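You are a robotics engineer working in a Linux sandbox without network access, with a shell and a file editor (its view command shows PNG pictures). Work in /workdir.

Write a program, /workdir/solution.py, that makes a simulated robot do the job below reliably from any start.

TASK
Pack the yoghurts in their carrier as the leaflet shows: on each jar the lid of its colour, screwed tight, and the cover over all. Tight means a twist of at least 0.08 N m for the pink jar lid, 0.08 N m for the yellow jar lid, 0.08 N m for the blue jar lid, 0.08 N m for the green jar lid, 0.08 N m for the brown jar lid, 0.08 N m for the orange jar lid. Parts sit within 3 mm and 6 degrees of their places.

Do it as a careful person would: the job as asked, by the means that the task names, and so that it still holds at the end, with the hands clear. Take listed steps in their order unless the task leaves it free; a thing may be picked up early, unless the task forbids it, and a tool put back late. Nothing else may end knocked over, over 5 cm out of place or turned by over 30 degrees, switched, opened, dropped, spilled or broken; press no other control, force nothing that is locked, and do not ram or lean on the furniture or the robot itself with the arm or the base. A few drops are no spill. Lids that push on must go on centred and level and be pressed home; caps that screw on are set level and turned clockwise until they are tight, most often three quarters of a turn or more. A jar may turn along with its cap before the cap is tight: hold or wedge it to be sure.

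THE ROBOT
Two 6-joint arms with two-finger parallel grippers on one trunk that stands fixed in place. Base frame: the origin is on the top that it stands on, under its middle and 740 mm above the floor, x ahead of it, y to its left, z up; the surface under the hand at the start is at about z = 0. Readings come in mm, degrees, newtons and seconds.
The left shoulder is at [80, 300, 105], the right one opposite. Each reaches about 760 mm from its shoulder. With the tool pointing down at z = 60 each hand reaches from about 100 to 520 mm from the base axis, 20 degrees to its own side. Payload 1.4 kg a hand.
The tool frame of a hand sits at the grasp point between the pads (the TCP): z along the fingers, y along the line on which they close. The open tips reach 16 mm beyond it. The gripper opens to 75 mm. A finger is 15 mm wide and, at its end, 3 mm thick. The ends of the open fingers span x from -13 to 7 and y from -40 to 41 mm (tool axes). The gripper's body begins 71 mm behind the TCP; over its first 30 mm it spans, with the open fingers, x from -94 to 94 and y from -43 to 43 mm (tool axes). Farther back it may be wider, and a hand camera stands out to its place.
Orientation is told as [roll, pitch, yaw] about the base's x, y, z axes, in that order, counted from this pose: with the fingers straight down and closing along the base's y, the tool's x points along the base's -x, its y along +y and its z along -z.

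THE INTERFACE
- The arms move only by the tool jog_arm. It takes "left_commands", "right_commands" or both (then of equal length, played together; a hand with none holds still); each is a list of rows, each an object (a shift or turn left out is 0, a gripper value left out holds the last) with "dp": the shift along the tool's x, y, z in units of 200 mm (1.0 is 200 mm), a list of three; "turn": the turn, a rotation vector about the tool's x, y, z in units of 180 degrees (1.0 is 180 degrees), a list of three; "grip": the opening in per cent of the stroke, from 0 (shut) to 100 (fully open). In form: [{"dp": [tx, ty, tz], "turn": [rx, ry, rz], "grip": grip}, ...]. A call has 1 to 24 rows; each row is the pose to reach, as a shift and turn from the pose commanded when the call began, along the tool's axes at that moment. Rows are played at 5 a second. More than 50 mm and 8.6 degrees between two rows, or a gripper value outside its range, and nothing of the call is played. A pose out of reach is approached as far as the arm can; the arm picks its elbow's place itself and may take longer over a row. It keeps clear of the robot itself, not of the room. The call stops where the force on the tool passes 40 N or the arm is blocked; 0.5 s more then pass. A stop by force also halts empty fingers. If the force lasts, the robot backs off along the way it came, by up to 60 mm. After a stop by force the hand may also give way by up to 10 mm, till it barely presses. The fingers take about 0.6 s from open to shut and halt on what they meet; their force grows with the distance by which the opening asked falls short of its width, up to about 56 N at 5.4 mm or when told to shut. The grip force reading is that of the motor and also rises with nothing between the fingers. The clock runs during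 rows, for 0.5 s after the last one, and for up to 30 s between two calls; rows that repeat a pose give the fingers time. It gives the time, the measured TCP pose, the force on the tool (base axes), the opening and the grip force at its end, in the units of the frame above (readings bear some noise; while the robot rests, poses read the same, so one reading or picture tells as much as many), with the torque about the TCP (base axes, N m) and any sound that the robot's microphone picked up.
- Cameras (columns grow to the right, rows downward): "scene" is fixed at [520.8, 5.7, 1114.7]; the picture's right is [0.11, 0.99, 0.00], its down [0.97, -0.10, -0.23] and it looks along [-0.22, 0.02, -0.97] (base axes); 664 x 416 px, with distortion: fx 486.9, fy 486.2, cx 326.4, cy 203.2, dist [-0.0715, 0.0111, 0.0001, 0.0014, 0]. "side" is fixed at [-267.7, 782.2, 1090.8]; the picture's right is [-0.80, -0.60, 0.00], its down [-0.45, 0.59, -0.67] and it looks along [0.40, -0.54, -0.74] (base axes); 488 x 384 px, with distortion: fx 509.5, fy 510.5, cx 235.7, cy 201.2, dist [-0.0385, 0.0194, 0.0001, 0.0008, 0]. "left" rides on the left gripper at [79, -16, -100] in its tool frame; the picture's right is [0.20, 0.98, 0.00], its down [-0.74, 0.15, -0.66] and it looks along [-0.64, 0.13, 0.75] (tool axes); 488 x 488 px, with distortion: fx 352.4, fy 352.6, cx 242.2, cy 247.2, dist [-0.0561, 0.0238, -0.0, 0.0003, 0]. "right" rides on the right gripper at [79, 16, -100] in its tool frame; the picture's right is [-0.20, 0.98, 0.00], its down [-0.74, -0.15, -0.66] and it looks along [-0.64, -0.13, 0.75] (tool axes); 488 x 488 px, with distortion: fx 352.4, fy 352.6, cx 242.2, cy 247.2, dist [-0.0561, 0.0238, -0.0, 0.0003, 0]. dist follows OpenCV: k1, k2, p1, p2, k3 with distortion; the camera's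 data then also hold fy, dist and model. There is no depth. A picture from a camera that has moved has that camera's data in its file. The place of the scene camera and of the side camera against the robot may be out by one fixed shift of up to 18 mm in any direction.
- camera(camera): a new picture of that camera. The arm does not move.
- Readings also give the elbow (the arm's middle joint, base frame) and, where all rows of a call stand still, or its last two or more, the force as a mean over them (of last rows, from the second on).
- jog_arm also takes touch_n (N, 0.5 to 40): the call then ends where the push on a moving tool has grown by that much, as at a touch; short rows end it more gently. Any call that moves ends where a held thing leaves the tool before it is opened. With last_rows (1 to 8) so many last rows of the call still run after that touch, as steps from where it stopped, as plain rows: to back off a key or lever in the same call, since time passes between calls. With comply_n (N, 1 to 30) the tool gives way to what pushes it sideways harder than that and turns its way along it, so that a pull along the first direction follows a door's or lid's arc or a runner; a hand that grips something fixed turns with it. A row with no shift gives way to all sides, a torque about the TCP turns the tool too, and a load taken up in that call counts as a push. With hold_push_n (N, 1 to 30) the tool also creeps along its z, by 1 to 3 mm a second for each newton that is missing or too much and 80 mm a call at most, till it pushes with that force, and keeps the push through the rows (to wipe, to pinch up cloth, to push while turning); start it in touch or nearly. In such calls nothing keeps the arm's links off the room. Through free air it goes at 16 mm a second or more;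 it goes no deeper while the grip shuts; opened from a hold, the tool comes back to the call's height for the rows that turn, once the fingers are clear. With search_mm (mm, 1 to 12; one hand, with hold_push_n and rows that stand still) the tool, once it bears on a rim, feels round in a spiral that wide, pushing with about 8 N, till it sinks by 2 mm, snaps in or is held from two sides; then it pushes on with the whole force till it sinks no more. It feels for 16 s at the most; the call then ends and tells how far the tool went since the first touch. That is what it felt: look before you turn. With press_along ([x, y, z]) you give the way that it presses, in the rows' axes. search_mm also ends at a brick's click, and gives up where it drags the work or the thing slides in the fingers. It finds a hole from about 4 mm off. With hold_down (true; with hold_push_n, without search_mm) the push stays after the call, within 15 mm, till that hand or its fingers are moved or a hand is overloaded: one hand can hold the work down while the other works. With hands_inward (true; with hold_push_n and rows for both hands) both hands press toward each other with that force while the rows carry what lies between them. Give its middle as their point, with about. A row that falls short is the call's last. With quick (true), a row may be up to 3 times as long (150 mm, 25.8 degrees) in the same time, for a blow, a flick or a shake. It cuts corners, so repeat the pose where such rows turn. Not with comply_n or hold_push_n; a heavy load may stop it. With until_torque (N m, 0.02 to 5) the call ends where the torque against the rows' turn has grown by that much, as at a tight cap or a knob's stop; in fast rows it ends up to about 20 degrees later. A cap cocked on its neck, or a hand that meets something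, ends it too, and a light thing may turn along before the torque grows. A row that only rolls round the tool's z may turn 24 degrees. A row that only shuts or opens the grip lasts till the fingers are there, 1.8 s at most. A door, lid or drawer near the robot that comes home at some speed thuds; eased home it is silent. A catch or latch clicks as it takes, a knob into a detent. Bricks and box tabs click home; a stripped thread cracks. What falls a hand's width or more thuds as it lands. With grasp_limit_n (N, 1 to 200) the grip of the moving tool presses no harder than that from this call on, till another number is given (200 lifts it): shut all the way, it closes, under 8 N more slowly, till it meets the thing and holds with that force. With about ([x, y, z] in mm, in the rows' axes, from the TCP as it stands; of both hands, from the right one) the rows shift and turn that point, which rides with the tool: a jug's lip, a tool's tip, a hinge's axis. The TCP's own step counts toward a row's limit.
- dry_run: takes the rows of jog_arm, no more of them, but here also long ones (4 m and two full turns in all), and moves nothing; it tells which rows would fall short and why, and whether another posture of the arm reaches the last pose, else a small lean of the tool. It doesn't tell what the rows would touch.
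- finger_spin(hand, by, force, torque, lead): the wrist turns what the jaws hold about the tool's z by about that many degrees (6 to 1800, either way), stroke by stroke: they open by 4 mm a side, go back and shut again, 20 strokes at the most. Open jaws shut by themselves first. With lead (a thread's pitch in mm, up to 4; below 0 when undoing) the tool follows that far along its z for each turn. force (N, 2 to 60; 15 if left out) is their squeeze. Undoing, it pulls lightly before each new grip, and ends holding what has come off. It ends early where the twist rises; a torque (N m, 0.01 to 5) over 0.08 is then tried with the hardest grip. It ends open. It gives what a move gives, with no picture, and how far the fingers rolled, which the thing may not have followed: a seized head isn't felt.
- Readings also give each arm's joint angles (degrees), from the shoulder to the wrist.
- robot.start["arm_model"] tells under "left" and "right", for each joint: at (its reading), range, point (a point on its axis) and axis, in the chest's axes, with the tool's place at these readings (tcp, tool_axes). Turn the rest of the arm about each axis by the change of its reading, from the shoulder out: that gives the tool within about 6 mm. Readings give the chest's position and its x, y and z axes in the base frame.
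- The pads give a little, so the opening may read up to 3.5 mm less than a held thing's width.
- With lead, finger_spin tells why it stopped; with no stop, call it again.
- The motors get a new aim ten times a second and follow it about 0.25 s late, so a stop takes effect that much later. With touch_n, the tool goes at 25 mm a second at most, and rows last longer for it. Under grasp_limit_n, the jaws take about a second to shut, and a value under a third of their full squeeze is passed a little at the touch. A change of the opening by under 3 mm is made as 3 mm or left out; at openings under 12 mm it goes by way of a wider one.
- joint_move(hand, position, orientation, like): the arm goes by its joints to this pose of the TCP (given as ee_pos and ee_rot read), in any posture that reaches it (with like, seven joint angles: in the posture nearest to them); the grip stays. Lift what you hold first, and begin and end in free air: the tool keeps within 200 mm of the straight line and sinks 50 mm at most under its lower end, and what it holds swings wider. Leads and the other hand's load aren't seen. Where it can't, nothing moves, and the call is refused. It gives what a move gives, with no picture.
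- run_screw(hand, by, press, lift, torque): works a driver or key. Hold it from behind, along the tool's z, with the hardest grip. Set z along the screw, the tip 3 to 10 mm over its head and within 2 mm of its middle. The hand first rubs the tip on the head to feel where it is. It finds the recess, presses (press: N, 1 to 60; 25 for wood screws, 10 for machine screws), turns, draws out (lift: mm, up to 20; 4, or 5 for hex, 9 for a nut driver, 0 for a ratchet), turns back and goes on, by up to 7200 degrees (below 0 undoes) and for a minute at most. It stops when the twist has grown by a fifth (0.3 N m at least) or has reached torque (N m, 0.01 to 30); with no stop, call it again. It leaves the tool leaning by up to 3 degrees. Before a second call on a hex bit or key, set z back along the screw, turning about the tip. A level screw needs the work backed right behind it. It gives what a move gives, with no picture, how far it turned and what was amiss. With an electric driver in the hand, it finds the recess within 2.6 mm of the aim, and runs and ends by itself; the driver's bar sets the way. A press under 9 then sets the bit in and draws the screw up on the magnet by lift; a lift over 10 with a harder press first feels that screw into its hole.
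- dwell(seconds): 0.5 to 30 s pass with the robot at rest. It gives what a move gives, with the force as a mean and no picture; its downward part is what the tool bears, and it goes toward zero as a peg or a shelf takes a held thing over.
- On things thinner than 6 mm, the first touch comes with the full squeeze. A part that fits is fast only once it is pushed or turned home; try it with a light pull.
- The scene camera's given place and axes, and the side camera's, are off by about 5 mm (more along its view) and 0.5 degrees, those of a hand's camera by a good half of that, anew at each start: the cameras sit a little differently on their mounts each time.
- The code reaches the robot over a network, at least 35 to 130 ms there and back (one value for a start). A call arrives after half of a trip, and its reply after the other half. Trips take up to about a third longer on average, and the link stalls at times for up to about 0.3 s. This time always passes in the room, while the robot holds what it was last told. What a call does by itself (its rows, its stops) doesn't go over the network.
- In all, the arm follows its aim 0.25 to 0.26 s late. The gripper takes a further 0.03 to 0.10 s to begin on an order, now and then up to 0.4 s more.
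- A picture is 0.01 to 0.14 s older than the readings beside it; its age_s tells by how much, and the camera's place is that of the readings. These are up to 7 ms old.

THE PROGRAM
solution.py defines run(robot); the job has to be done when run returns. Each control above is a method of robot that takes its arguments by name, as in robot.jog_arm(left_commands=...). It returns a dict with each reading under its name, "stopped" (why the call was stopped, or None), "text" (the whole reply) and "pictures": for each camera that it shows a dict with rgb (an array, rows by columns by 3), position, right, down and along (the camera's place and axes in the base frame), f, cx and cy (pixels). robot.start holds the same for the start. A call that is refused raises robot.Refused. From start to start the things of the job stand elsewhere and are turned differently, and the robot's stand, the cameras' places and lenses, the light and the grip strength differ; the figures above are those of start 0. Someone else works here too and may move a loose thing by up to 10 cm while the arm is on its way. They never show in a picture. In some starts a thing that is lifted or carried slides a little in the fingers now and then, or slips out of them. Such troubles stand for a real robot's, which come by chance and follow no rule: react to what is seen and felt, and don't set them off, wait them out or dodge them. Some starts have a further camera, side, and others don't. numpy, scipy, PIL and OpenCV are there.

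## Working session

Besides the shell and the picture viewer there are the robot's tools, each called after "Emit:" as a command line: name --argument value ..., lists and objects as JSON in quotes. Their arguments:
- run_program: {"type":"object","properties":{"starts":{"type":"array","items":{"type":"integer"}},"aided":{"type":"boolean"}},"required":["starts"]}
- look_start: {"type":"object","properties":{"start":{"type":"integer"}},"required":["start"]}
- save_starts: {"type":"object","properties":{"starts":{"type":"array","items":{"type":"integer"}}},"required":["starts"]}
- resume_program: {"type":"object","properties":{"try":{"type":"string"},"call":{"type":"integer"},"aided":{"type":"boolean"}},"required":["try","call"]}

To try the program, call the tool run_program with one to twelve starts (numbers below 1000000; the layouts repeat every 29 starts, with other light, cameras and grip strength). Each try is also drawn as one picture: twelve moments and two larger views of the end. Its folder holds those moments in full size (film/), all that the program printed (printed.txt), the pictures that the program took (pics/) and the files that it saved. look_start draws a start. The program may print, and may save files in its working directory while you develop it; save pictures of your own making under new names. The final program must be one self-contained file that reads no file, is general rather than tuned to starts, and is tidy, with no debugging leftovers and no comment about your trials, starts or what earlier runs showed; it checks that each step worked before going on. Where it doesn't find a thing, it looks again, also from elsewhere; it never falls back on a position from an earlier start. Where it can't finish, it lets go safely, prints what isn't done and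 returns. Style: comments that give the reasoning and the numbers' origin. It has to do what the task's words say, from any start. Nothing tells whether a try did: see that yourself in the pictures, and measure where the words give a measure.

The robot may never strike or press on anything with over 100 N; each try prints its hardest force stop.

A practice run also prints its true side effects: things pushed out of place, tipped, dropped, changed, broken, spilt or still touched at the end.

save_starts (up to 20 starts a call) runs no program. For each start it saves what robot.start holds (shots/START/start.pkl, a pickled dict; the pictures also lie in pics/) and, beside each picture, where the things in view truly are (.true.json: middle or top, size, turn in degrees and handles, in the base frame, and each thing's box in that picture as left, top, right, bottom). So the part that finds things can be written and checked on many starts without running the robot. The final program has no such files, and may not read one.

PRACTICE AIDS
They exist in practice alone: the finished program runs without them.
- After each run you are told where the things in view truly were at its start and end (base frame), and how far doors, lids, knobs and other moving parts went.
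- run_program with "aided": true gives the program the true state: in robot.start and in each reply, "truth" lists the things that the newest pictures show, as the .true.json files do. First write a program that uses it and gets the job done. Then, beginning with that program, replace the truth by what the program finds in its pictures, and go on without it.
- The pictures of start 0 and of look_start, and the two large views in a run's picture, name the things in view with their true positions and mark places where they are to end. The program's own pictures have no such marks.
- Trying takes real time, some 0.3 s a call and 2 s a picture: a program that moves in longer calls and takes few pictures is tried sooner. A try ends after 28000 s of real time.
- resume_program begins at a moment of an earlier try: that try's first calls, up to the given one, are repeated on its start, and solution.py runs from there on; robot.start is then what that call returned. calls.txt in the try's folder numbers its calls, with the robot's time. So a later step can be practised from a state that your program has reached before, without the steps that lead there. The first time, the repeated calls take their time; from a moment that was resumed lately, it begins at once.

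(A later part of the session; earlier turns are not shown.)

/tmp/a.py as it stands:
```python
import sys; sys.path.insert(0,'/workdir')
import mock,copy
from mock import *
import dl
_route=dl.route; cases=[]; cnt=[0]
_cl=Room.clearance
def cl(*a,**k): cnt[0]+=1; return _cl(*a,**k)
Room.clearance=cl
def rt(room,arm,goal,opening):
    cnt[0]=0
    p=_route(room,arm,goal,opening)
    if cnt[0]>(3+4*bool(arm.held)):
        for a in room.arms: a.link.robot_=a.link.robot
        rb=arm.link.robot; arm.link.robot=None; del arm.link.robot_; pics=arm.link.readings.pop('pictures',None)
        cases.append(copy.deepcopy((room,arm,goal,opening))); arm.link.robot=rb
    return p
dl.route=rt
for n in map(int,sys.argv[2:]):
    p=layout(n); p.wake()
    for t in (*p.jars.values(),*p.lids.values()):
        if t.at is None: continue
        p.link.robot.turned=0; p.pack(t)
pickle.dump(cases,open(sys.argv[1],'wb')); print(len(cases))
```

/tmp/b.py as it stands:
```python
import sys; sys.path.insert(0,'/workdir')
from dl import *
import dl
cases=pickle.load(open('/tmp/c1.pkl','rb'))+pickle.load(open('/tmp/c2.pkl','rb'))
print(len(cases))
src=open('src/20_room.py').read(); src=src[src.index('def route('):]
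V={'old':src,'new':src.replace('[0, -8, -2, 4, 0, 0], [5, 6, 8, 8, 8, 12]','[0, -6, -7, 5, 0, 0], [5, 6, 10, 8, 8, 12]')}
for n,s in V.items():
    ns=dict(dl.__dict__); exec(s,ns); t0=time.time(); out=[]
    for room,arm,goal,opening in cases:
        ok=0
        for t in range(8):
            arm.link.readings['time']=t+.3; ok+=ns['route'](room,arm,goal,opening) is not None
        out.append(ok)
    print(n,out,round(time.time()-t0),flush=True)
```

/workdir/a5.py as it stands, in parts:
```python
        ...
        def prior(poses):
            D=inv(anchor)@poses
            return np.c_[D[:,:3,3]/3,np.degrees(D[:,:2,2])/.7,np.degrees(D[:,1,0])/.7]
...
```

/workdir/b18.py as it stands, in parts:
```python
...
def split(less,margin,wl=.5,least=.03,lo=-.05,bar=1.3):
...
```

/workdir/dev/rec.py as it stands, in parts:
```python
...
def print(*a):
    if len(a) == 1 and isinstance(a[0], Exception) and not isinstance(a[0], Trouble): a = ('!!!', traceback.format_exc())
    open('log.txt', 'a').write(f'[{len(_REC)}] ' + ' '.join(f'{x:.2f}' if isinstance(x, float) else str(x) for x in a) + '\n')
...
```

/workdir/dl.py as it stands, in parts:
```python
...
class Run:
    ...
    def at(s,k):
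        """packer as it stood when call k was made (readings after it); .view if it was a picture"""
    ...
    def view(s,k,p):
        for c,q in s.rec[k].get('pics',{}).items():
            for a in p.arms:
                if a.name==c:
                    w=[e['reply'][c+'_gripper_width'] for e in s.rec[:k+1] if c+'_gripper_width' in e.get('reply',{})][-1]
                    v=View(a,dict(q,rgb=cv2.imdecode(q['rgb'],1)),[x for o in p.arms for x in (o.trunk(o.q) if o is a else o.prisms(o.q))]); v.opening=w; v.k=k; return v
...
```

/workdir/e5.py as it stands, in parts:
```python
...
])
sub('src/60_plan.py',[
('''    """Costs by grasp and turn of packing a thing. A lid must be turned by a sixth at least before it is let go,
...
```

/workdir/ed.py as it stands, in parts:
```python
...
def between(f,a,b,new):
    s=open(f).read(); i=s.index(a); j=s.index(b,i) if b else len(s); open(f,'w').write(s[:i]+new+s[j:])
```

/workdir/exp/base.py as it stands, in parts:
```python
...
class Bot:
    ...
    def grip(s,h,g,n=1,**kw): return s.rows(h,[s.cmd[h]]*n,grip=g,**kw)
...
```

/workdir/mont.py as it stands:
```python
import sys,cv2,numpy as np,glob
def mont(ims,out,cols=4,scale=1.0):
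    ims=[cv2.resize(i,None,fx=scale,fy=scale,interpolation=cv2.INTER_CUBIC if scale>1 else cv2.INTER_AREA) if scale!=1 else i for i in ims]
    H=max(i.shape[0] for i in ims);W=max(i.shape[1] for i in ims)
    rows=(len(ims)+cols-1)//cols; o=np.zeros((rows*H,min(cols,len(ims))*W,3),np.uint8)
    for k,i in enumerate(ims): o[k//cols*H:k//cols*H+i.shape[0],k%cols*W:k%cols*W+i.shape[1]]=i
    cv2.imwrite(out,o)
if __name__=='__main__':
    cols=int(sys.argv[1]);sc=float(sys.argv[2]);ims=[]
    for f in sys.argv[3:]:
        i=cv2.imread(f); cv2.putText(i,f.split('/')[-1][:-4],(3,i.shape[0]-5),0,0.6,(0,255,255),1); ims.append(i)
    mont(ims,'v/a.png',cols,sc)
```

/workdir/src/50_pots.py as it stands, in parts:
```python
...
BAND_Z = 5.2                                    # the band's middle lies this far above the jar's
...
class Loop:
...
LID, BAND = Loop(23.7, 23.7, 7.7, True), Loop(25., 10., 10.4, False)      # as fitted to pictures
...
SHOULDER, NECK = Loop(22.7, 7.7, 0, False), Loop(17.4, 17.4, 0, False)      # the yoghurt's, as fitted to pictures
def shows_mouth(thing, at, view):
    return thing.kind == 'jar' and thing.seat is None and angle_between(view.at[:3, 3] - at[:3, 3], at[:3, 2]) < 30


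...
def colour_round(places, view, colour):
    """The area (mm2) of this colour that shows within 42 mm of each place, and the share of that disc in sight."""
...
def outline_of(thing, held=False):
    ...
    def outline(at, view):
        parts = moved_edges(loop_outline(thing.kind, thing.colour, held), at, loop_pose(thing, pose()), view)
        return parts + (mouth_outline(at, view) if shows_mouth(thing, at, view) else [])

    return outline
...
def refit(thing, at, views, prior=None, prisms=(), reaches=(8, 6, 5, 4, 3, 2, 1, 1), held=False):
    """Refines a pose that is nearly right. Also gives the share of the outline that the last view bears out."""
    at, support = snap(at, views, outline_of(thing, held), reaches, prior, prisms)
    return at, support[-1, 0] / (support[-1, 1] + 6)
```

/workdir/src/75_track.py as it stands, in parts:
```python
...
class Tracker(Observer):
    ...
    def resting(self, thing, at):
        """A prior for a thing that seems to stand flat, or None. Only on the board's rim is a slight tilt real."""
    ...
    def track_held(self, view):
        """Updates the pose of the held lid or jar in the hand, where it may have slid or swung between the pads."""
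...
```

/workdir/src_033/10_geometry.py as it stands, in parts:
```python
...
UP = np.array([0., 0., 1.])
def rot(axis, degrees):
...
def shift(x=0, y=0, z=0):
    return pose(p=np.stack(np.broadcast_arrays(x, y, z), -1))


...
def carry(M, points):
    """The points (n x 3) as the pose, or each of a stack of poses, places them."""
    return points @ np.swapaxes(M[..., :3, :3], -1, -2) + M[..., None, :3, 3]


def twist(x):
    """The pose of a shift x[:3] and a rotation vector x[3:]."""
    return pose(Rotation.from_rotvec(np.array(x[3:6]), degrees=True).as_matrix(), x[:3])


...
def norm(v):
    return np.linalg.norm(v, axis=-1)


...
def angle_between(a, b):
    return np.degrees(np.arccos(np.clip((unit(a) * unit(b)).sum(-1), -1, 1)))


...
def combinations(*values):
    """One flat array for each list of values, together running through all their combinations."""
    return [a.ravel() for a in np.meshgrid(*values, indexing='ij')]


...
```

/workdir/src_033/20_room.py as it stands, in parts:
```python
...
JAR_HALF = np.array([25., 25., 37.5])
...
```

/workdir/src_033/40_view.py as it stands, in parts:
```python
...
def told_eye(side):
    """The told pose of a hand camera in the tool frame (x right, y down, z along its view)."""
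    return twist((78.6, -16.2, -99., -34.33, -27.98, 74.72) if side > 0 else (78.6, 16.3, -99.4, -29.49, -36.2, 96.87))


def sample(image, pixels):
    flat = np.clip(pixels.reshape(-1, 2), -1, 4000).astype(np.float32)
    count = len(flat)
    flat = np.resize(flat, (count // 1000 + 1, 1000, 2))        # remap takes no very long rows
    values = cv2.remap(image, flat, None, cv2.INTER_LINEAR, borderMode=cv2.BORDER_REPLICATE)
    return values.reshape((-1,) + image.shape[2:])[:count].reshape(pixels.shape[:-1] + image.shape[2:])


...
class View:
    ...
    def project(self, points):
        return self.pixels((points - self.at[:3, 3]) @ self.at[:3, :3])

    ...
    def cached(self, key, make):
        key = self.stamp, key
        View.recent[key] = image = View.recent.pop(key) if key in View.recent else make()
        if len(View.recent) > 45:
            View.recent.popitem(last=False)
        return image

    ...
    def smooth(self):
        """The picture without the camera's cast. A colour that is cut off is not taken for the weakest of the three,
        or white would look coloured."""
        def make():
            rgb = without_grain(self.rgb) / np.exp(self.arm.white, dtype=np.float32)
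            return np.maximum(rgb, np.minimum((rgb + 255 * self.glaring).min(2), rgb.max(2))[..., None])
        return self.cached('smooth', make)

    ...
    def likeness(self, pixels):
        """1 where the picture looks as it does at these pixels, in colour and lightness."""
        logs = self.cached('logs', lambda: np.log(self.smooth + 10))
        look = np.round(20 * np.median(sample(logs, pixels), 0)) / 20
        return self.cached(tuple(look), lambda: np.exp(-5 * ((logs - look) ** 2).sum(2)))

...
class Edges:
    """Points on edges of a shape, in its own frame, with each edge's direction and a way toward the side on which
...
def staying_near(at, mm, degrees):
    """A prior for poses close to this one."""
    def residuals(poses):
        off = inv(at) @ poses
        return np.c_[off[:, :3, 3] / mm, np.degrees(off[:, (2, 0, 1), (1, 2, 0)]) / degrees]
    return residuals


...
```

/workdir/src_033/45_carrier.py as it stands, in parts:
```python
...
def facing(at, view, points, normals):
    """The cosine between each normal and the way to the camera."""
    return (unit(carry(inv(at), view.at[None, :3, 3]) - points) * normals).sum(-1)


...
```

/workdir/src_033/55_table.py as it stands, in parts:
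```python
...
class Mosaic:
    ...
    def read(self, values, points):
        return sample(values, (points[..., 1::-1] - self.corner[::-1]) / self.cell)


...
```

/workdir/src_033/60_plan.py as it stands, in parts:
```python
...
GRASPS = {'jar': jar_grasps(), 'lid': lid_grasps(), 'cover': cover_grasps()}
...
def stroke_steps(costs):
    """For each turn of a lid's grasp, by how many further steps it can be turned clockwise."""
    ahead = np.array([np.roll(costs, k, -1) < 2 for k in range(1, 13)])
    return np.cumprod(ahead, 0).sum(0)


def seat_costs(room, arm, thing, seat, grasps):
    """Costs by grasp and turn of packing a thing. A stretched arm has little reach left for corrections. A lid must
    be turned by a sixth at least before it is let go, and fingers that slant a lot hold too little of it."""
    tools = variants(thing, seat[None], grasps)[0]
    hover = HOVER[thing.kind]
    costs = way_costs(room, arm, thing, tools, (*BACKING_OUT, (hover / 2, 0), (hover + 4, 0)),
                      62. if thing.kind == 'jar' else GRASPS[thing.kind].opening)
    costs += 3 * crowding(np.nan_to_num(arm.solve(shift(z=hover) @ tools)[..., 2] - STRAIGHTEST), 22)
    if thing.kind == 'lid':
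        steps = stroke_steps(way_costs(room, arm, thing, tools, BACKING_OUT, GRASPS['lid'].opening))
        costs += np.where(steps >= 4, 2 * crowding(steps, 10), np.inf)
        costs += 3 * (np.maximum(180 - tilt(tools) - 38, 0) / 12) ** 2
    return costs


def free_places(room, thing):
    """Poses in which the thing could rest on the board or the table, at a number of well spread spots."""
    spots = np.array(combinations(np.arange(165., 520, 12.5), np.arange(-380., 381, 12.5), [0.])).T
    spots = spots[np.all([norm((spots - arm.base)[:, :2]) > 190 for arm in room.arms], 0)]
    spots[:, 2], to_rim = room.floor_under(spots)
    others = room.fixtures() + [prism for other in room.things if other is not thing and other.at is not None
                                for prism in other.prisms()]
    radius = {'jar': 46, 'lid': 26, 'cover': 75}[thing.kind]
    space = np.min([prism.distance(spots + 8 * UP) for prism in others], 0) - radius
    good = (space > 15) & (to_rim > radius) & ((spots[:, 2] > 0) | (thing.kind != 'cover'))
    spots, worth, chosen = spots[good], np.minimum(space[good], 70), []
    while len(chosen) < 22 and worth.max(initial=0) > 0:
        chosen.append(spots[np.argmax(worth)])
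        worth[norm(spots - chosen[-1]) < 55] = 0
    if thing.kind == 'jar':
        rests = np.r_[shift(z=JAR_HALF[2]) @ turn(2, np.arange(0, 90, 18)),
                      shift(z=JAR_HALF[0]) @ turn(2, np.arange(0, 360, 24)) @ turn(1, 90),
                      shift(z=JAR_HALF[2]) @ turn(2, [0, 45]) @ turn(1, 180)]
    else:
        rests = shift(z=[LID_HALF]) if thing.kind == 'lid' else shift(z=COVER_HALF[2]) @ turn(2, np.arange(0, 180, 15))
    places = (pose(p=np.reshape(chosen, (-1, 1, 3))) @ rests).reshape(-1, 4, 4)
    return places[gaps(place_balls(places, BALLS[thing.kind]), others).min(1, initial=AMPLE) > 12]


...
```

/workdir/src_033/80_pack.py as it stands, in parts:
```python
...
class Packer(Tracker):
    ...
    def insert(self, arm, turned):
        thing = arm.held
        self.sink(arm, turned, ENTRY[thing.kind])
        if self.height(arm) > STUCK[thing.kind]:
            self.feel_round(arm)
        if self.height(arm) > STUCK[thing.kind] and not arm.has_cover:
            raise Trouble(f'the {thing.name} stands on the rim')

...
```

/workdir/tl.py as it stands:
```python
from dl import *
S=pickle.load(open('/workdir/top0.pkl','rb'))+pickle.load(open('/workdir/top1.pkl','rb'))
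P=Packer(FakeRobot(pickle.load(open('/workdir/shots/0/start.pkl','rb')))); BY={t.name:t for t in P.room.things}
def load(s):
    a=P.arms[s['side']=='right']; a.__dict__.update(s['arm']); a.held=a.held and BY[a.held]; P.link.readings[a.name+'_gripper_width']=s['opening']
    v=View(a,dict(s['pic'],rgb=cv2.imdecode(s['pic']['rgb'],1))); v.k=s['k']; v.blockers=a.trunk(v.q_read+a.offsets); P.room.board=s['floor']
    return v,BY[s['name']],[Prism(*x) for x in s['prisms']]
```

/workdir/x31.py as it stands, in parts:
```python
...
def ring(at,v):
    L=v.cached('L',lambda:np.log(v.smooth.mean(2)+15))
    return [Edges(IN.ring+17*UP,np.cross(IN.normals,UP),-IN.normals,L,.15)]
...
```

```bash
cd /workdir && cp src_033/75_track.py src/75_track.py && cat > x37.py <<'EOF'
from tl import *
import dl
SH,NK=Loop(22.6,6,0,False),Loop(17.5,17.5,0,False)
def mk(sh,nk,img,ws=(.6,.4),ls=(.15,.05),outer=0):
    def f(at,view):
        near=facing(at,view,nk.ring,nk.normals)>0
        like=view.likeness(view.project(carry(at,nk.ring*.5+27*UP)))
        L=view.lightness if img=='min' else view.cached('L',lambda:np.log(view.smooth.mean(2)+15))
        out=[Edges(sh.ring+17*UP,np.cross(sh.normals,UP),-sh.normals,L,ls[0],ws[0])]
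        out.append(Edges(nk.ring+np.outer(np.where(near,37.5,26.7),UP),np.cross(nk.normals,UP),-nk.normals,like,ls[1],ws[1],sharp=True))
        if outer:
            far=facing(at,view,BAND.ring+15.6*UP,BAND.normals)<0
            out.append(Edges(BAND.ring[far]+15.6*UP,np.cross(BAND.normals[far],UP),BAND.normals[far],L,.12,outer))
        return out
    return f
V={'none':lambda at,view:[], 'like mean':mk(SH,NK,'mean',(.7,.5)),'like min':mk(SH,NK,'min',(.7,.5)),'all mean':mk(SH,NK,'mean',outer=.6),'all min':mk(SH,NK,'min',outer=.6)}
res={k:[] for k in V}; rnd=np.random.default_rng(0)
for i,s in enumerate(S):
    if s['held'] or s['ang']>28: continue
    v,t,pr=load(s); t.seat=None
    if sample(v.free,v.project(s['at'][None,:3,3]))[0]<.9 or not s['tag'].endswith('take'): continue
    jig=[np.zeros(6)]+[np.r_[4*rot(2,w)[:2,0],0,0,0,rnd.normal(0,2)] for w in(0,120,240)]
    for k,f in V.items():
        dl.mouth_outline=f; prior=P.resting(t,s['at']) or staying_near(s['at'],4,2)
        pz=lambda poses:np.c_[prior(poses),(poses[:,2,3]-s['at'][2,3])/2]
        fits=[refit(t,s['at']@twist(j),[v],pz,pr) for j in jig]; P3=np.array([a[:3,3] for a,_ in fits])
        a=shift(30,10)@s['at']; res[k].append((s['ang'],min(x for _,x in fits),np.median([x for _,x in fits]),norm(P3-np.median(P3,0)).max(),abs(P3[:,2]-s['at'][2,3]).max(),refit(t,a,[v],staying_near(a,4,2),pr)[1],norm(np.median(P3,0)-s['at'][:3,3])))
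for k,r in res.items():
    r=np.array(r)
    for m in(r[:,0]<24,r[:,0]>=24): print(f'{k:10}',m.sum(),'min share>.45',(r[m,1]>.45).sum(),'share',np.percentile(r[m,2],[0,10,50]),'spread',np.percentile(r[m,3],[50,90,100]),'dz',np.percentile(r[m,4],[50,90,100]),'false',r[m,5].max().round(2),'off',np.percentile(r[m,6],[50,90,100]))
EOF
time python3 x37.py
```

```text
none       81 min share>.45 3 share [0.   0.   0.04] spread [ 1.73  5.2  11.69] dz [0.17 0.92 1.95] false 0.25 off [0.85 2.77 7.98]
none       62 min share>.45 36 share [0.19 0.36 0.56] spread [0.26 4.39 5.77] dz [0.34 0.59 2.43] false 0.25 off [2.22 4.08 9.88]
like mean  81 min share>.45 67 share [0.32 0.44 0.57] spread [0.03 0.24 7.98] dz [0.74 1.91 3.1 ] false 0.32 off [2.34 7.05 8.56]
like mean  62 min share>.45 54 share [0.3  0.49 0.68] spread [0.02 0.34 2.63] dz [0.86 1.31 3.14] false 0.29 off [1.42 3.53 6.45]
like min   81 min share>.45 64 share [0.29 0.43 0.57] spread [0.02 0.11 2.3 ] dz [0.71 1.67 3.02] false 0.34 off [2.32 7.04 8.56]
like min   62 min share>.45 53 share [0.33 0.45 0.68] spread [0.03 0.35 2.94] dz [0.85 1.33 3.24] false 0.21 off [1.4  3.5  6.34]
all mean   81 min share>.45 68 share [0.35 0.44 0.57] spread [0.02 0.07 0.21] dz [0.64 1.55 4.05] false 0.28 off [1.95 7.08 8.43]
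all mean   62 min share>.45 53 share [0.35 0.42 0.68] spread [0.02 0.95 3.67] dz [0.4  1.12 2.35] false 0.24 off [1.19 3.31 6.88]
all min    81 min share>.45 67 share [0.35 0.41 0.58] spread [0.02 0.07 0.31] dz [0.64 1.53 3.73] false 0.31 off [1.97 7.09 8.44]
all min    62 min share>.45 52 share [0.35 0.43 0.68] spread [0.02 0.89 3.32] dz [0.41 1.12 2.49] false 0.22 off [1.17 3.26 6.88]
real	6m0.339s
user	5m59.017s
sys	0m0.475s
```

```bash
cd /workdir && cat > x38.py <<'EOF'
from tl import *
import collections
rows=[]
for s in S:
    if not s['held']: continue
    v,t,pr=load(s); t.seat=None
    g=v.arm.grip.copy()
    ok=P.track_held(v)
    rows.append((s['ang'],ok))
r=np.array(rows)
for lo in range(0,40,3):
    m=(r[:,0]>=lo)&(r[:,0]<lo+3)
    if m.any(): print(lo,m.sum(),int(r[m,1].sum()))
EOF
time SRC=src_033 python3 x38.py; python3 - <<'EOF'
import os; os.environ['SRC']='src_033'
import sys; sys.path.insert(0,'/workdir')
from dl import *
g=GRASPS['jar']
c=carry(g.poses,told_eye(1)[None,:3,3])[:,0]
pitch,height=combinations(np.arange(-135,136,15),(16,4))
for p,h,a,k in zip(pitch,height,angle_between(c,UP),g.costs):
    if abs(p)<=60: print(p,h,round(a,1),round(k,2))
EOF
```

```text
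9 30 0
18 6 0
21 10 1
24 2 0
27 2 1
30 5 5
33 19 19
36 5 5
-60 16 91.2 0.69
-60 4 96.6 0.51
-45 16 76.5 0.46
-45 4 81.7 0.34
-30 16 62.3 0.23
-30 4 67.0 0.17
-15 16 48.4 0.06
-15 4 52.4 0.05
0 16 34.9 0.0
0 4 37.9 0.0
15 16 21.8 0.23
15 4 23.8 0.16
30 16 9.9 1.09
30 4 10.8 0.98
45 16 8.7 1.43
45 4 9.5 1.27
60 16 20.2 0.9
60 4 22.0 0.67
real	1m33.274s
user	1m5.061s
sys	0m2.831s
```

```bash
cd /workdir && cat > e7.py <<'EOF'
from ed import *
between('src/50_pots.py', "SHOULDER, NECK = Loop(", "def colour_round(", '''SHOULDER, NECK = Loop(22.6, 6., 0, False), Loop(17.5, 17.5, 0, False)       # the yoghurt's, as fitted to pictures


def mouth_outline(at, view):
    """From over its mouth a jar shows little of its band's outside. But the band's dark inside stands out between
    the yoghurt's shoulder and the table, and the yoghurt's top makes a disc, which the mouth cuts off at the front."""
    top = BAND.ring + (BAND_Z + BAND.half_height) * UP
    far = facing(at, view, top, BAND.normals) < 0
    disc = NECK.ring + np.outer(np.where(facing(at, view, NECK.ring, NECK.normals) > 0, JAR_HALF[2], 26.7), UP)
    yoghurt = view.likeness(view.project(carry(at, NECK.ring / 2 + 27 * UP)))
    return [Edges(SHOULDER.ring + 17 * UP, np.cross(SHOULDER.normals, UP), -SHOULDER.normals, view.lightness, .15, .6),
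            Edges(top[far], np.cross(BAND.normals[far], UP), BAND.normals[far], view.lightness, .12, .6),
            Edges(disc, np.cross(NECK.normals, UP), -NECK.normals, yoghurt, .05, .4, sharp=True)]


''')
EOF
cat ed.py
```

```text
def sub(f,pairs):
    s=open(f).read()
    for a,b in pairs:
        assert a in s,(f,a)
        s=s.replace(a,b)
    open(f,'w').write(s)
def between(f,a,b,new):
    s=open(f).read(); i=s.index(a); j=s.index(b,i) if b else len(s); open(f,'w').write(s[:i]+new+s[j:])
```

```bash
cd /workdir && python3 - <<'EOF'
import pickle,collections
S=pickle.load(open('top0.pkl','rb'))+pickle.load(open('top1.pkl','rb'))
print(S[0].keys(), S[0]['tag'])
c=collections.Counter((s.get('run'),s['name']) for s in S if s['ang']<24 and (s['held']))
print(c)
EOF
cat dev/rec.py | head -60; cat build.sh
```

```text
dict_keys(['run', 'k', 'name', 'held', 'at', 'ang', 'tag', 'side', 'pic', 'arm', 'opening', 'truth', 'prisms', 'floor']) /pack/fetch/take
Counter({('024_start100', 'pink jar'): 23, ('024_start101', 'pink jar'): 3, ('034_start407', 'pink jar'): 3, ('022_start42', 'pink jar'): 3, ('021_start41', 'brown jar'): 1, ('022_start46', 'orange jar'): 1, ('022_start53', 'pink jar'): 1, ('024_start109', 'pink jar'): 1, ('024_start89', 'brown jar'): 1, ('032_start1013', 'brown jar'): 1, ('032_start1067', 'yellow jar'): 1, ('034_start418', 'brown jar'): 1, ('021_start29', 'pink jar'): 1, ('021_start39', 'pink jar'): 1, ('024_start106', 'pink jar'): 1, ('032_start1061', 'orange jar'): 1, ('034_start408', 'brown jar'): 1, ('034_start416', 'pink jar'): 1})


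# ---- practice hooks
import builtins, pickle, time, traceback, os, functools, resource
np.set_printoptions(precision=1, suppress=True, linewidth=220)
_REC, _T0, _P = [], time.time(), [None]
def print(*a):
    if len(a) == 1 and isinstance(a[0], Exception) and not isinstance(a[0], Trouble): a = ('!!!', traceback.format_exc())
    open('log.txt', 'a').write(f'[{len(_REC)}] ' + ' '.join(f'{x:.2f}' if isinstance(x, float) else str(x) for x in a) + '\n')
def _put(e):
    _REC.append(0)
    with open('rec.pkl', 'ab') as f: pickle.dump(e, f)
    if len(_REC) > _MAXCALLS or time.time() - _T0 > _MAXREAL: raise SystemExit('practice limit')
_MAXCALLS, _MAXREAL = 1600, 4500
def _state():
    p = _P[0]
    return dict(arms={a.name: dict(offsets=a.offsets, mount=a.mount, base=a.base, white=a.white, aim=a.aim, aim_known=a.aim_known, first_q=a.first_q, landmark=a.landmark, grip=a.grip, held=a.held and a.held.name) for a in p.arms},
                things={t.name: (t.at, t.seat, t.doubted, t.doubts) for t in p.room.things}, room=(p.room.board, p.room.right_edge, p.room.leaflets))
_call = Link.call
def _rec_call(self, control, **kw):
    t0 = time.time(); st = _state()
    if time.process_time() > 900: raise SystemExit('practice cpu limit')
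    try: reply = _call(self, control, **kw)
    except Trouble as e:
        _put(dict(control=control, kw=kw, refused=str(e), state=st)); raise
    d = {k: v for k, v in reply.items() if k not in ('pictures', 'arm_model')}
    pics = {c: dict(p, rgb=cv2.imencode('.png', p['rgb'])[1]) for c, p in (reply.get('pictures') or {}).items()}
    _put(dict(control=control, kw=kw, reply=d, pics=pics, real=time.time() - t0, tag=getattr(self, 'tag', ''), state=st))
    for t in reply.get('truth') or []: self.truth[t['name']] = t
    for l in reply.get('text', '').split('\n'):
        if any(w in l for w in ('leant', 'out of reach', 'sound', 'heard', 'thud', 'crack')): print('!!', l[:200])
    if reply.get('stopped') and 'until_torque' not in kw: print('!! stopped', reply['stopped'])
    return reply
Link.call = _rec_call
_init = Observer.__init__
def _rec_init(self, robot):
    _init(self, robot); _P[0] = self; self.link.tag = ''; self.link.truth = {t['name']: t for t in robot.start.get('truth') or []}
    _put(dict(control='start', kw={}, reply={k: v for k, v in robot.start.items() if k not in ('pictures', 'arm_model')},
                     pics={c: dict(p, rgb=cv2.imencode('.png', p['rgb'])[1]) for c, p in (robot.start.get('pictures') or {}).items()}))
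Observer.__init__ = _rec_init
def _dump(): pass
def _tn(t): return {'jar': f'{t.colour} yoghurt jar', 'lid': f'{t.colour} jar lid', 'cover': 'carrier cover', 'carrier': 'yoghurt carrier'}[t.kind]
def _err(t, at=None):
    at = t.at if at is None else at
    T = _P[0].link.truth.get(_tn(t))
    if at is None: return f'{t.name}: unknown'
    s = f'{t.name} {at[:3, 3].round()} tilt {tilt(at):.0f}'
    return s + (f" err {(at[:3, 3] - T['centre']).round()} truetilt {T['tilt']}" if T else '')
def _rel(t):
    T, C = (_P[0].link.truth.get(_tn(x)) for x in (t, _P[0].carrier))
    if not T or not C: return ''
    y = C['yaw'] + 180 * round((heading(_P[0].carrier.at) - C['yaw']) / 180)
    return f"true off seat {(np.array(T['centre']) - C['centre']) @ rot(2, y) - seat_of(t)[:3, 3]} yaw {wrap(T['yaw'] - C['yaw'], 90):.0f} tilt {T['tilt']}"
def _trace(cls, name, before=None, after=None):
    f = getattr(cls, name, None)
    if f is None: return
    @functools.wraps(f)
    def g(self, *a, **k):
        link = _P[0].link; old = getattr(link, 'tag', ''); link.tag = old + '/' + name
        if before: print(name, before(self, *a, **k))
#!/bin/bash
# usage: build.sh            -> the plain program;  build.sh dev/a.py dev/b.py -> with practice hooks appended
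cd /workdir; cat src/*.py "$@" > solution.py; python3 -m py_compile solution.py && wc -l solution.py
```

```bash
cd /workdir && cat >> e7.py <<'EOF'
sub('src/50_pots.py', [('''        return parts + (mouth_outline(at, view) if shows_mouth(thing, at, view) else [])
''', '''        loose_jar = thing.kind == 'jar' and thing.seat is None and not held
        steep = angle_between(view.at[:3, 3] - at[:3, 3], at[:3, 2]) < 24
        return parts + (mouth_outline(at, view) if loose_jar and steep else [])
''')])
sub('src/60_plan.py', [('''    """Costs by grasp and turn of packing a thing. A stretched arm has little reach left for corrections. A lid must
    be turned by a sixth at least before it is let go, and fingers that slant a lot hold too little of it."""
''', '''    """Costs by grasp and turn of packing a thing. A stretched arm has little reach left for corrections. A camera
    within 28 degrees of a jar's axis can't tell how it sits in the fingers. A lid must be turned by a sixth at least
    before it is let go, and fingers that slant a lot hold too little of it."""
'''), ('''    if thing.kind == 'lid':
        steps = stroke_steps(''', '''    if thing.kind == 'jar':
        costs += 3 * (angle_between(carry(grasps, told_eye(arm.side)[None, :3, 3]), UP) < 28)
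    if thing.kind == 'lid':
        steps = stroke_steps(''')])
EOF
python3 e7.py && diff -r src src_033; awk 'length>120{print FILENAME": "FNR}' src/*.py; grep -n "def angle_between" -A4 src/*.py; sed -n 1,200p mock.py | head -150
```

```text
diff -r src/50_pots.py src_033/50_pots.py
89,103d88
< SHOULDER, NECK = Loop(22.6, 6., 0, False), Loop(17.5, 17.5, 0, False)       # the yoghurt's, as fitted to pictures
< 
< 
< def mouth_outline(at, view):
<     """From over its mouth a jar shows little of its band's outside. But the band's dark inside stands out between
<     the yoghurt's shoulder and the table, and the yoghurt's top makes a disc, which the mouth cuts off at the front."""
<     top = BAND.ring + (BAND_Z + BAND.half_height) * UP
<     far = facing(at, view, top, BAND.normals) < 0
<     disc = NECK.ring + np.outer(np.where(facing(at, view, NECK.ring, NECK.normals) > 0, JAR_HALF[2], 26.7), UP)
<     yoghurt = view.likeness(view.project(carry(at, NECK.ring / 2 + 27 * UP)))
<     return [Edges(SHOULDER.ring + 17 * UP, np.cross(SHOULDER.normals, UP), -SHOULDER.normals, view.lightness, .15, .6),
<             Edges(top[far], np.cross(BAND.normals[far], UP), BAND.normals[far], view.lightness, .12, .6),
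<             Edges(disc, np.cross(NECK.normals, UP), -NECK.normals, yoghurt, .05, .4, sharp=True)]
< 
< 
275,282c260,261
< 
<     def outline(at, view):
<         parts = moved_edges(loop_outline(thing.kind, thing.colour, held), at, loop_pose(thing, pose()), view)
<         loose_jar = thing.kind == 'jar' and thing.seat is None and not held
<         steep = angle_between(view.at[:3, 3] - at[:3, 3], at[:3, 2]) < 24
<         return parts + (mouth_outline(at, view) if loose_jar and steep else [])
< 
<     return outline
---
>     outline = loop_outline(thing.kind, thing.colour, held)
>     return lambda at, view: moved_edges(outline, at, loop_pose(thing, pose()), view)
diff -r src/60_plan.py src_033/60_plan.py
112,114c112,113
<     """Costs by grasp and turn of packing a thing. A stretched arm has little reach left for corrections. A camera
<     within 28 degrees of a jar's axis can't tell how it sits in the fingers. A lid must be turned by a sixth at least
<     before it is let go, and fingers that slant a lot hold too little of it."""
---
>     """Costs by grasp and turn of packing a thing. A stretched arm has little reach left for corrections. A lid must
>     be turned by a sixth at least before it is let go, and fingers that slant a lot hold too little of it."""
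120,121d118
<     if thing.kind == 'jar':
<         costs += 3 * (angle_between(carry(grasps, told_eye(arm.side)[None, :3, 3]), UP) < 28)
src/10_geometry.py:70:def angle_between(a, b):
src/10_geometry.py-71-    return np.degrees(np.arccos(np.clip((unit(a) * unit(b)).sum(-1), -1, 1)))
src/10_geometry.py-72-
src/10_geometry.py-73-
src/10_geometry.py-74-def tilt(M):
"""kinematic mock: vision replaced by belief; checks planner and control flow"""
from dl import *
import json,traceback
class Mock:
    class Refused(Exception): pass
    def __init__(s,start):
        s.start=start; s.r={k:v for k,v in start.items() if k!='pictures'}; s.n=0; s.rows=0; s.pics=0
        s.cmd={h:pose(Rotation.from_euler('xyz',s.r[h+'_ee_rot'],degrees=True).as_matrix()@DOWN,s.r[h+'_ee_pos']) for h in('left','right')}; s.turned=0
    def out(s,stop=None):
        s.n+=1
        for h in s.cmd: s.r[h+'_wrist_torque']=[0,0,.3*(s.turned>450)]
        for h,M in s.cmd.items(): s.r[h+'_ee_pos']=M[:3,3].copy(); s.r[h+'_ee_rot']=Rotation.from_matrix(M[:3,:3]@DOWN).as_euler('xyz',degrees=True)
        return dict(s.r,stopped=stop,text='')
    def jog_arm(s,left_commands=None,right_commands=None,**k):
        h='left' if left_commands else 'right'; rows=left_commands or right_commands; assert 1<=len(rows)<=24; M0=s.cmd[h]; last=np.eye(4); s.rows+=len(rows)
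        for r in rows:
            D=twist(np.r_[200*np.array(r.get('dp',[0,0,0])),180*np.array(r.get('turn',[0,0,0]))]); d=untwist(inv(last)@D); last=D
            if norm(d[:3])>50 or norm(d[3:])>8.6: raise s.Refused(f'row too long {d}')
            prev=s.cmd[h]; s.cmd[h]=M0@D
            if 'grip' in r: s.r[h+'_gripper_width']=r['grip']*.75 or s.width
            if 'until_torque' in k:
                s.turned+=7.5; s.cmd[h][2,3]=M0[2,3]-.08*len(rows)*.5
                if s.turned>450: s.cmd[h]=prev; return s.out('torque')
        return s.out()
    def joint_move(s,**k): return s.out()
    def camera(s,camera): s.pics+=1; return dict(pictures={camera:s.start['pictures'][camera]})
def shut(self,arm,thing):
    grasp=inv(thing.at)@arm.tool; self.link.robot.width={'jar':49.9,'lid':47.6,'cover':(16 if abs(grasp[1,1])>.7 else 59)}[thing.kind]+(6 if thing.askew(inv(grasp))>5 else 0); return _shut(self,arm,thing)
_shut=Packer.shut; Packer.shut=shut; Packer.track_cover=lambda s,v,g,*a:g; Mock.dry_run=lambda s,**k:dict(text='')
for n in('track','track_carrier','track_held'): setattr(Packer,n,lambda *a,**k:True)
Packer.notice=lambda *a:None
import dl; dl.mouth_up=lambda *a:.05; dl.refit=lambda t,at,*a,**k:(at,1.); dl.find_pot=lambda t,p,v:(1,t.at); Packer.locate=lambda *a,**k:[]; dl.best_views=lambda v,*a:v; dl.fit_cover=lambda at,*a,**k:(1,at); dl.print=lambda *a:(a[0].startswith('   ') if isinstance(a[0],str) else 0) or LOG.append('' if any(str(a[0])[-9:] in x for x in LOG) else f'[{str(a[0])[-28:]}]')
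def layout(n):
    start=pickle.load(open(f'shots/{n}/start.pkl','rb')); T={}
    for f in glob.glob(f'shots/{n}/pics/*.true.json'):
        j=json.load(open(f)); T.update({t['name']:t for t in (j if isinstance(j,list) else j['things'])})
    p=Packer(Mock(start)); room=p.room; P=lambda t:pose(rot(2,t['yaw']),t['centre'])
    room.board=pose(rot(2,wrap(T['jar board']['yaw'],90)),T['jar board']['centre']) if 'jar board' in T else shift(322,-24,6); room.right_edge=-484. if n%29 in (22,23,24) else -434.
    room.leaflets=[shift(T[k]['centre'][0]-96,T[k]['centre'][1]) if k in T else shift(room.board[0,3]+235,room.board[1,3]+y) for k,y in(('carton leaflet',-220),('yoghurt leaflet',220))]
    known=pickle.load(open('poses.pkl','rb')).get(n%29,{}) if os.path.exists('poses.pkl') else {}
    if 'room' in known: room.board,_,room.leaflets=known['room']
    for t in room.things:
        x=T.get({'jar':f'{t.colour} yoghurt jar','lid':f'{t.colour} jar lid','cover':'carrier cover','carrier':'yoghurt carrier'}[t.kind])
        if t.name in known: t.at=known[t.name]
        elif x:
            t.at=P(x)
            if x['tilt']>4:
                c=np.array(x['centre'])-room.board[:3,3]; az=(0 if c[0]>0 else 180) if abs(c[0])-170>abs(c[1])-400 else 90*np.sign(c[1])
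                t.at=pose(rot(2,az)@rot(1,x['tilt']),x['centre'])
    y=heading(p.carrier.at); p.carrier.at=p.carrier.at@turn(2,wrap(y+70,180)-70-y)
    for a in p.arms: a.landmark=p.carrier.at
    return p
def say(name,f):
    g=getattr(Packer,name)
    def h(self,*a,**k): LOG.append(f(self,*a)); return g(self,*a,**k)
    setattr(Packer,name,h)
LOG=[]
say('take',lambda s,arm,t,g,v:f'{arm.name[0]}{np.degrees(np.arctan2(np.hypot(*g[:2,2]),-g[2,2])):.0f}'+(f'~{t.askew(inv(g)):.0f}' if t.askew(inv(g))>3 else ''))
say('set_down',lambda s,arm,at:f'>({at[0,3]:.0f},{at[1,3]:.0f},t{tilt(at):.0f})')
if __name__=='__main__':
  for n in map(int,sys.argv[1:]):
    p=layout(n); t0=time.time(); p.wake(); out=[]
    for t in (*p.jars.values(),*p.lids.values(),*([p.cover] if hasattr(p,'seat_cover') else [])):
        if t.at is None: out.append(t.name+' ?'); continue
        p.link.robot.turned=0; LOG.clear(); at=t.at; p.pack(t); ok=t.done; out.append((t.colour or 'C')[:2]+':'+''.join(LOG)+('' if ok else f' FAIL {at[:3,3].round()} {tilt(at):.0f}'))
    r=p.link.robot; print(n,' '.join(out),f'| {time.time()-t0:.0f}s',flush=True)
```

```bash
cd /workdir && (python3 mock.py $(seq 0 28) > mock_new.txt 2>&1 &  SRC=src_033 python3 mock.py $(seq 0 28) > mock_old.txt 2>&1; wait); python3 - <<'EOF'
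a=open('/workdir/mock_old.txt').read().splitlines(); b=open('/workdir/mock_new.txt').read().splitlines()
print(len(a),len(b))
for x,y in zip(a,b):
    x,y=x.split('|')[0].split(),y.split('|')[0].split()
    d=[(p,q) for p,q in zip(x,y) if p!=q]
    print(x[0],d, 'FAIL' if 'FAIL' in y else '')
EOF
```

```text
Still running in the background as job /tmp/bash_jobs.1000/1d43027dfd6c (pid 16449).
```

```bash
cat /tmp/bash_jobs.1000/1d43027dfd6c/stdout; cd /workdir; grep -c FAIL mock_old.txt mock_new.txt; cut -c1-230 mock_new.txt | head -30
```

```text
29 29
0 [('pi:l15', 'pi:l15>(252,370,t0)l15')] 
1 [] 
2 [] 
3 [] 
4 [] 
5 [] 
6 [] 
7 [] 
8 [] 
9 [] 
10 [] 
11 [] 
12 [('gr:r60>(252,-168,t90)l45', 'gr:r60>(252,-168,t90)r60')] 
13 [('pi:l105>(252,245,t90)l45', 'pi:r75>(328,-242,t90)r60')] 
14 [] 
15 [] 
16 [] 
17 [] 
18 [] 
19 [] 
20 [] 
21 [] 
22 [('pi:l30', 'pi:l30>(490,158,t0)l15')] 
23 [] 
24 [] 
25 [] 
26 [] 
27 [] 
28 [] 
mock_old.txt:0
mock_new.txt:0
0 pi:l15>(252,370,t0)l15 ye:r45 bl:l30 gr:r45 br:r15 or:r0 pi:r40 ye:r30 bl:r20 gr:r40 br:r20 or:r10 C:l30 | 27s
1 pi:l15 ye:r30 bl:l45 gr:r45 br:l15 or:r90~15>(315,-218,t90)r60 pi:l40 ye:r30 bl:r20 gr:r40 br:r40 or:l30 C:l30 | 31s
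2 pi:l0 ye:r15 bl:r15 gr:r90~15>(302,-180,t90)r45 br:l45>(252,220,t0)l0 or:r15 pi:l40 ye:r20 bl:r50>(265,-192,t0)r20 gr:l30 br:r20 or:r0>(228,-205,t0)r10 C:l24 | 26s
3 pi:l15 ye:r45 bl:l45 gr:r45 br:l15 or:r0 pi:l40 ye:r0>(165,-68,t0)l20 bl:r20 gr:r50>(228,-142,t0)l30 br:r50>(278,-242,t0)r20 or:r10 C:l30 | 26s
4 pi:l0 ye:r90>(265,-218,t90)r60 bl:r45 gr:l45 br:l0 or:l119~12>(290,-205,t90)r60 pi:l20 ye:r40 bl:r16~12>(215,-180,t0)r20 gr:r30 br:r20 or:r10 C:l30 | 37s
5 pi:l0 ye:r45 bl:l15 gr:r15 br:l15 or:r60 pi:l20 ye:l10[ room to turn the yellow lid] bl:r40 gr:r50>(265,-105,t0)l10[o room to turn the green lid] br:r20 or:l30 C:l24 | 29s
6 pi:l0 ye:r30 bl:r15 gr:r45 br:l0 or:r45 pi:r40 ye:l20 bl:r40 gr:l20 br:r20 or:l30 C:l30 | 24s
7 pi:l0 ye:r60>(278,-130,t90)r60 bl:r15 gr:r45 br:l0 or:r15 pi:l30 ye:r20 bl:l20 gr:r30 br:r20 or:r10 C:l24 | 25s
8 pi:l15 ye:r75>(315,-280,t90)r60 bl:l45 gr:r45 br:l15 or:l30 pi:l20 ye:r26~6>(315,-155,t0)l20 bl:r20 gr:r40 br:r50>(228,208,t0)l10 or:l30 C:l24 | 30s
9 pi:l90~12>(328,82,t90)l60 ye:l45 bl:r45 gr:l45 br:l15 or:r45 pi:r0>(165,-55,t0)l40 ye:l40 bl:l40 gr:r40>(165,58,t0)l20 br:r40 or:r30 C:l30 | 31s
10 pi:l15~15>(252,370,t0)l0 ye:r45 bl:l120>(352,-130,t90)r60 gr:r90>(290,-142,t90)r45 br:l0 or:r15 pi:l30 ye:r30 bl:r10>(428,-168,t0)r20 gr:r30 br:r40 or:l40 C:l24 | 24s
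11 pi:l15 ye:r30 bl:l30 gr:r105~32>(252,-330,t90)r60 br:l105>(252,370,t90)l60 or:r0 pi:r50>(228,-42,t0)l20 ye:l20 bl:r20 gr:r30 br:r50>(278,-168,t0)l20 or:r10 C:l30 | 24s
12 pi:l15 ye:r45 bl:r45 gr:r60>(252,-168,t90)r60 br:l30>(252,258,t0)l15 or:r15 pi:r40 ye:r30 bl:r20 gr:r20 br:r20 or:r20 C:l30 | 17s
13 pi:r75>(328,-242,t90)r60 ye:r45 bl:l30 gr:r30 br:l75>(252,245,t90)l60 or:r15 pi:r40 ye:r40 bl:r20 gr:r30 br:r20 or:r20 C:l30 | 18s
14 pi:l0 ye:l45 bl:r45 gr:r105~19>(265,-130,t90)r45 br:l0 or:r45 pi:r40 ye:r30 bl:r20 gr:r30 br:r20 or:r10 C:l30 | 16s
15 pi:l119~12>(278,320,t90)l60 ye:r90~15>(290,-255,t90)r60 bl:l30 gr:r45 br:l45>(252,370,t0)l15 or:r90>(490,-242,t90)r60 pi:l20 ye:r20>(302,-180,t0)l20 bl:r20 gr:r30 br:r20 or:r10 C:l30 | 31s
16 pi:l15 ye:r45 bl:r15 gr:r45 br:l105~15>(252,258,t90)l60 or:r75>(490,-192,t90)r60 pi:l50>(290,208,t0)l20 ye:r30 bl:r20 gr:r30 br:r20 or:r10 C:l30 | 26s
17 pi:l0 ye:l45 bl:l30 gr:r45 br:r45 or:r60>(252,-318,t90)r60 pi:l10 ye:l40 bl:l40 gr:r30 br:r40 or:l40 C:l30 | 28s
18 pi:l15 ye:r75>(315,-280,t90)r60 bl:r45 gr:r90>(315,-280,t90)r60 br:l30>(252,232,t0)l15 or:r45 pi:r40 ye:r10>(165,20,t0)l20 bl:r20 gr:r30 br:r20 or:r10 C:l30 | 23s
19 pi:l90~19>(252,370,t90)l60 ye:r105>(290,-205,t90)r60 bl:r45 gr:r45 br:l15 or:r30 pi:r40 ye:r20>(215,-118,t0)l20 bl:r50>(265,-155,t0)r20 gr:r20 br:r20 or:r20 C:l30 | 20s
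20 pi:l15 ye:r45 bl:r15 gr:r90>(365,-318,t90)r120>(278,208,t90)l60 br:l15 or:r90~15>(452,-155,t90)r60 pi:l40 ye:r30 bl:r20 gr:r30 br:r50>(290,-205,t0)r20 or:r10 C:l30 | 21s
21 pi:l0 ye:r45 bl:l30 gr:l45 br:l0 or:r45 pi:r40 ye:r20>(315,-142,t0)l20 bl:r20 gr:r40 br:r20 or:r0>(165,-130,t0)r20 C:l24 | 18s
22 pi:l30>(490,158,t0)l15 ye:r15 bl:r45 gr:r15 br:l15 or:r105~15>(252,-205,t90)r60 pi:r40 ye:r50>(315,-318,t0)r20 bl:r10>(165,-130,t0)r20 gr:r20 br:r50>(240,-380,t0)r20 or:r10 C:l36 | 23s
23 pi:l0 ye:r60>(240,-380,t90)r60 bl:l15 gr:r60 br:l15 or:r90~12>(240,-230,t90)r60 pi:r20 ye:l20 bl:r30 gr:r10[o room to turn the green lid] br:r40 or:r20 C:l24 | 21s
24 pi:l32~12>(252,320,t0)l15 ye:r15 bl:r15 gr:r15 br:r15 or:r75>(490,-192,t90)r60 pi:r30 ye:r50>(302,-218,t0)r20 bl:r20 green lid ? br:r20 or:r10 C:l36 | 25s
25 pi:l75~30>(265,195,t90)l45 ye:r45 bl:l105>(265,195,t90)l45 gr:r75>(252,-42,t90)l60 br:l15 or:r15 pi:r40 ye:l30 bl:r10>(165,-5,t0)r30 gr:r40 br:r20 or:r20 C:l30 | 30s
26 pi:l15 ye:r45 bl:l45 gr:r90>(340,-155,t90)r60 br:l15 or:l30 pi:r40 ye:r0>(165,-68,t0)l20 bl:r20 gr:r30 br:r20 or:r10 C:l30 | 24s
27 pi:l0 ye:r45 bl:l15 gr:r15 br:l60~30>(265,195,t0)l15 or:r30 pi:r40 ye:l10 bl:r10>(165,-68,t0)l20 gr:r40 br:r30 or:l30 C:l30 | 39s
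28 pi:l15 ye:r45 bl:r45 gr:r45 br:l15 or:r75~15>(478,-155,t90)r60 pi:l30 ye:l20 bl:l40 gr:r40 br:r20 or:r10>(165,-130,t0)r20 C:l30 | 36s
```

```bash
cd /workdir && ./build.sh dev/rec.py && rm -rf src_035 && cp -r src src_035
```

```text
2860 solution.py
```

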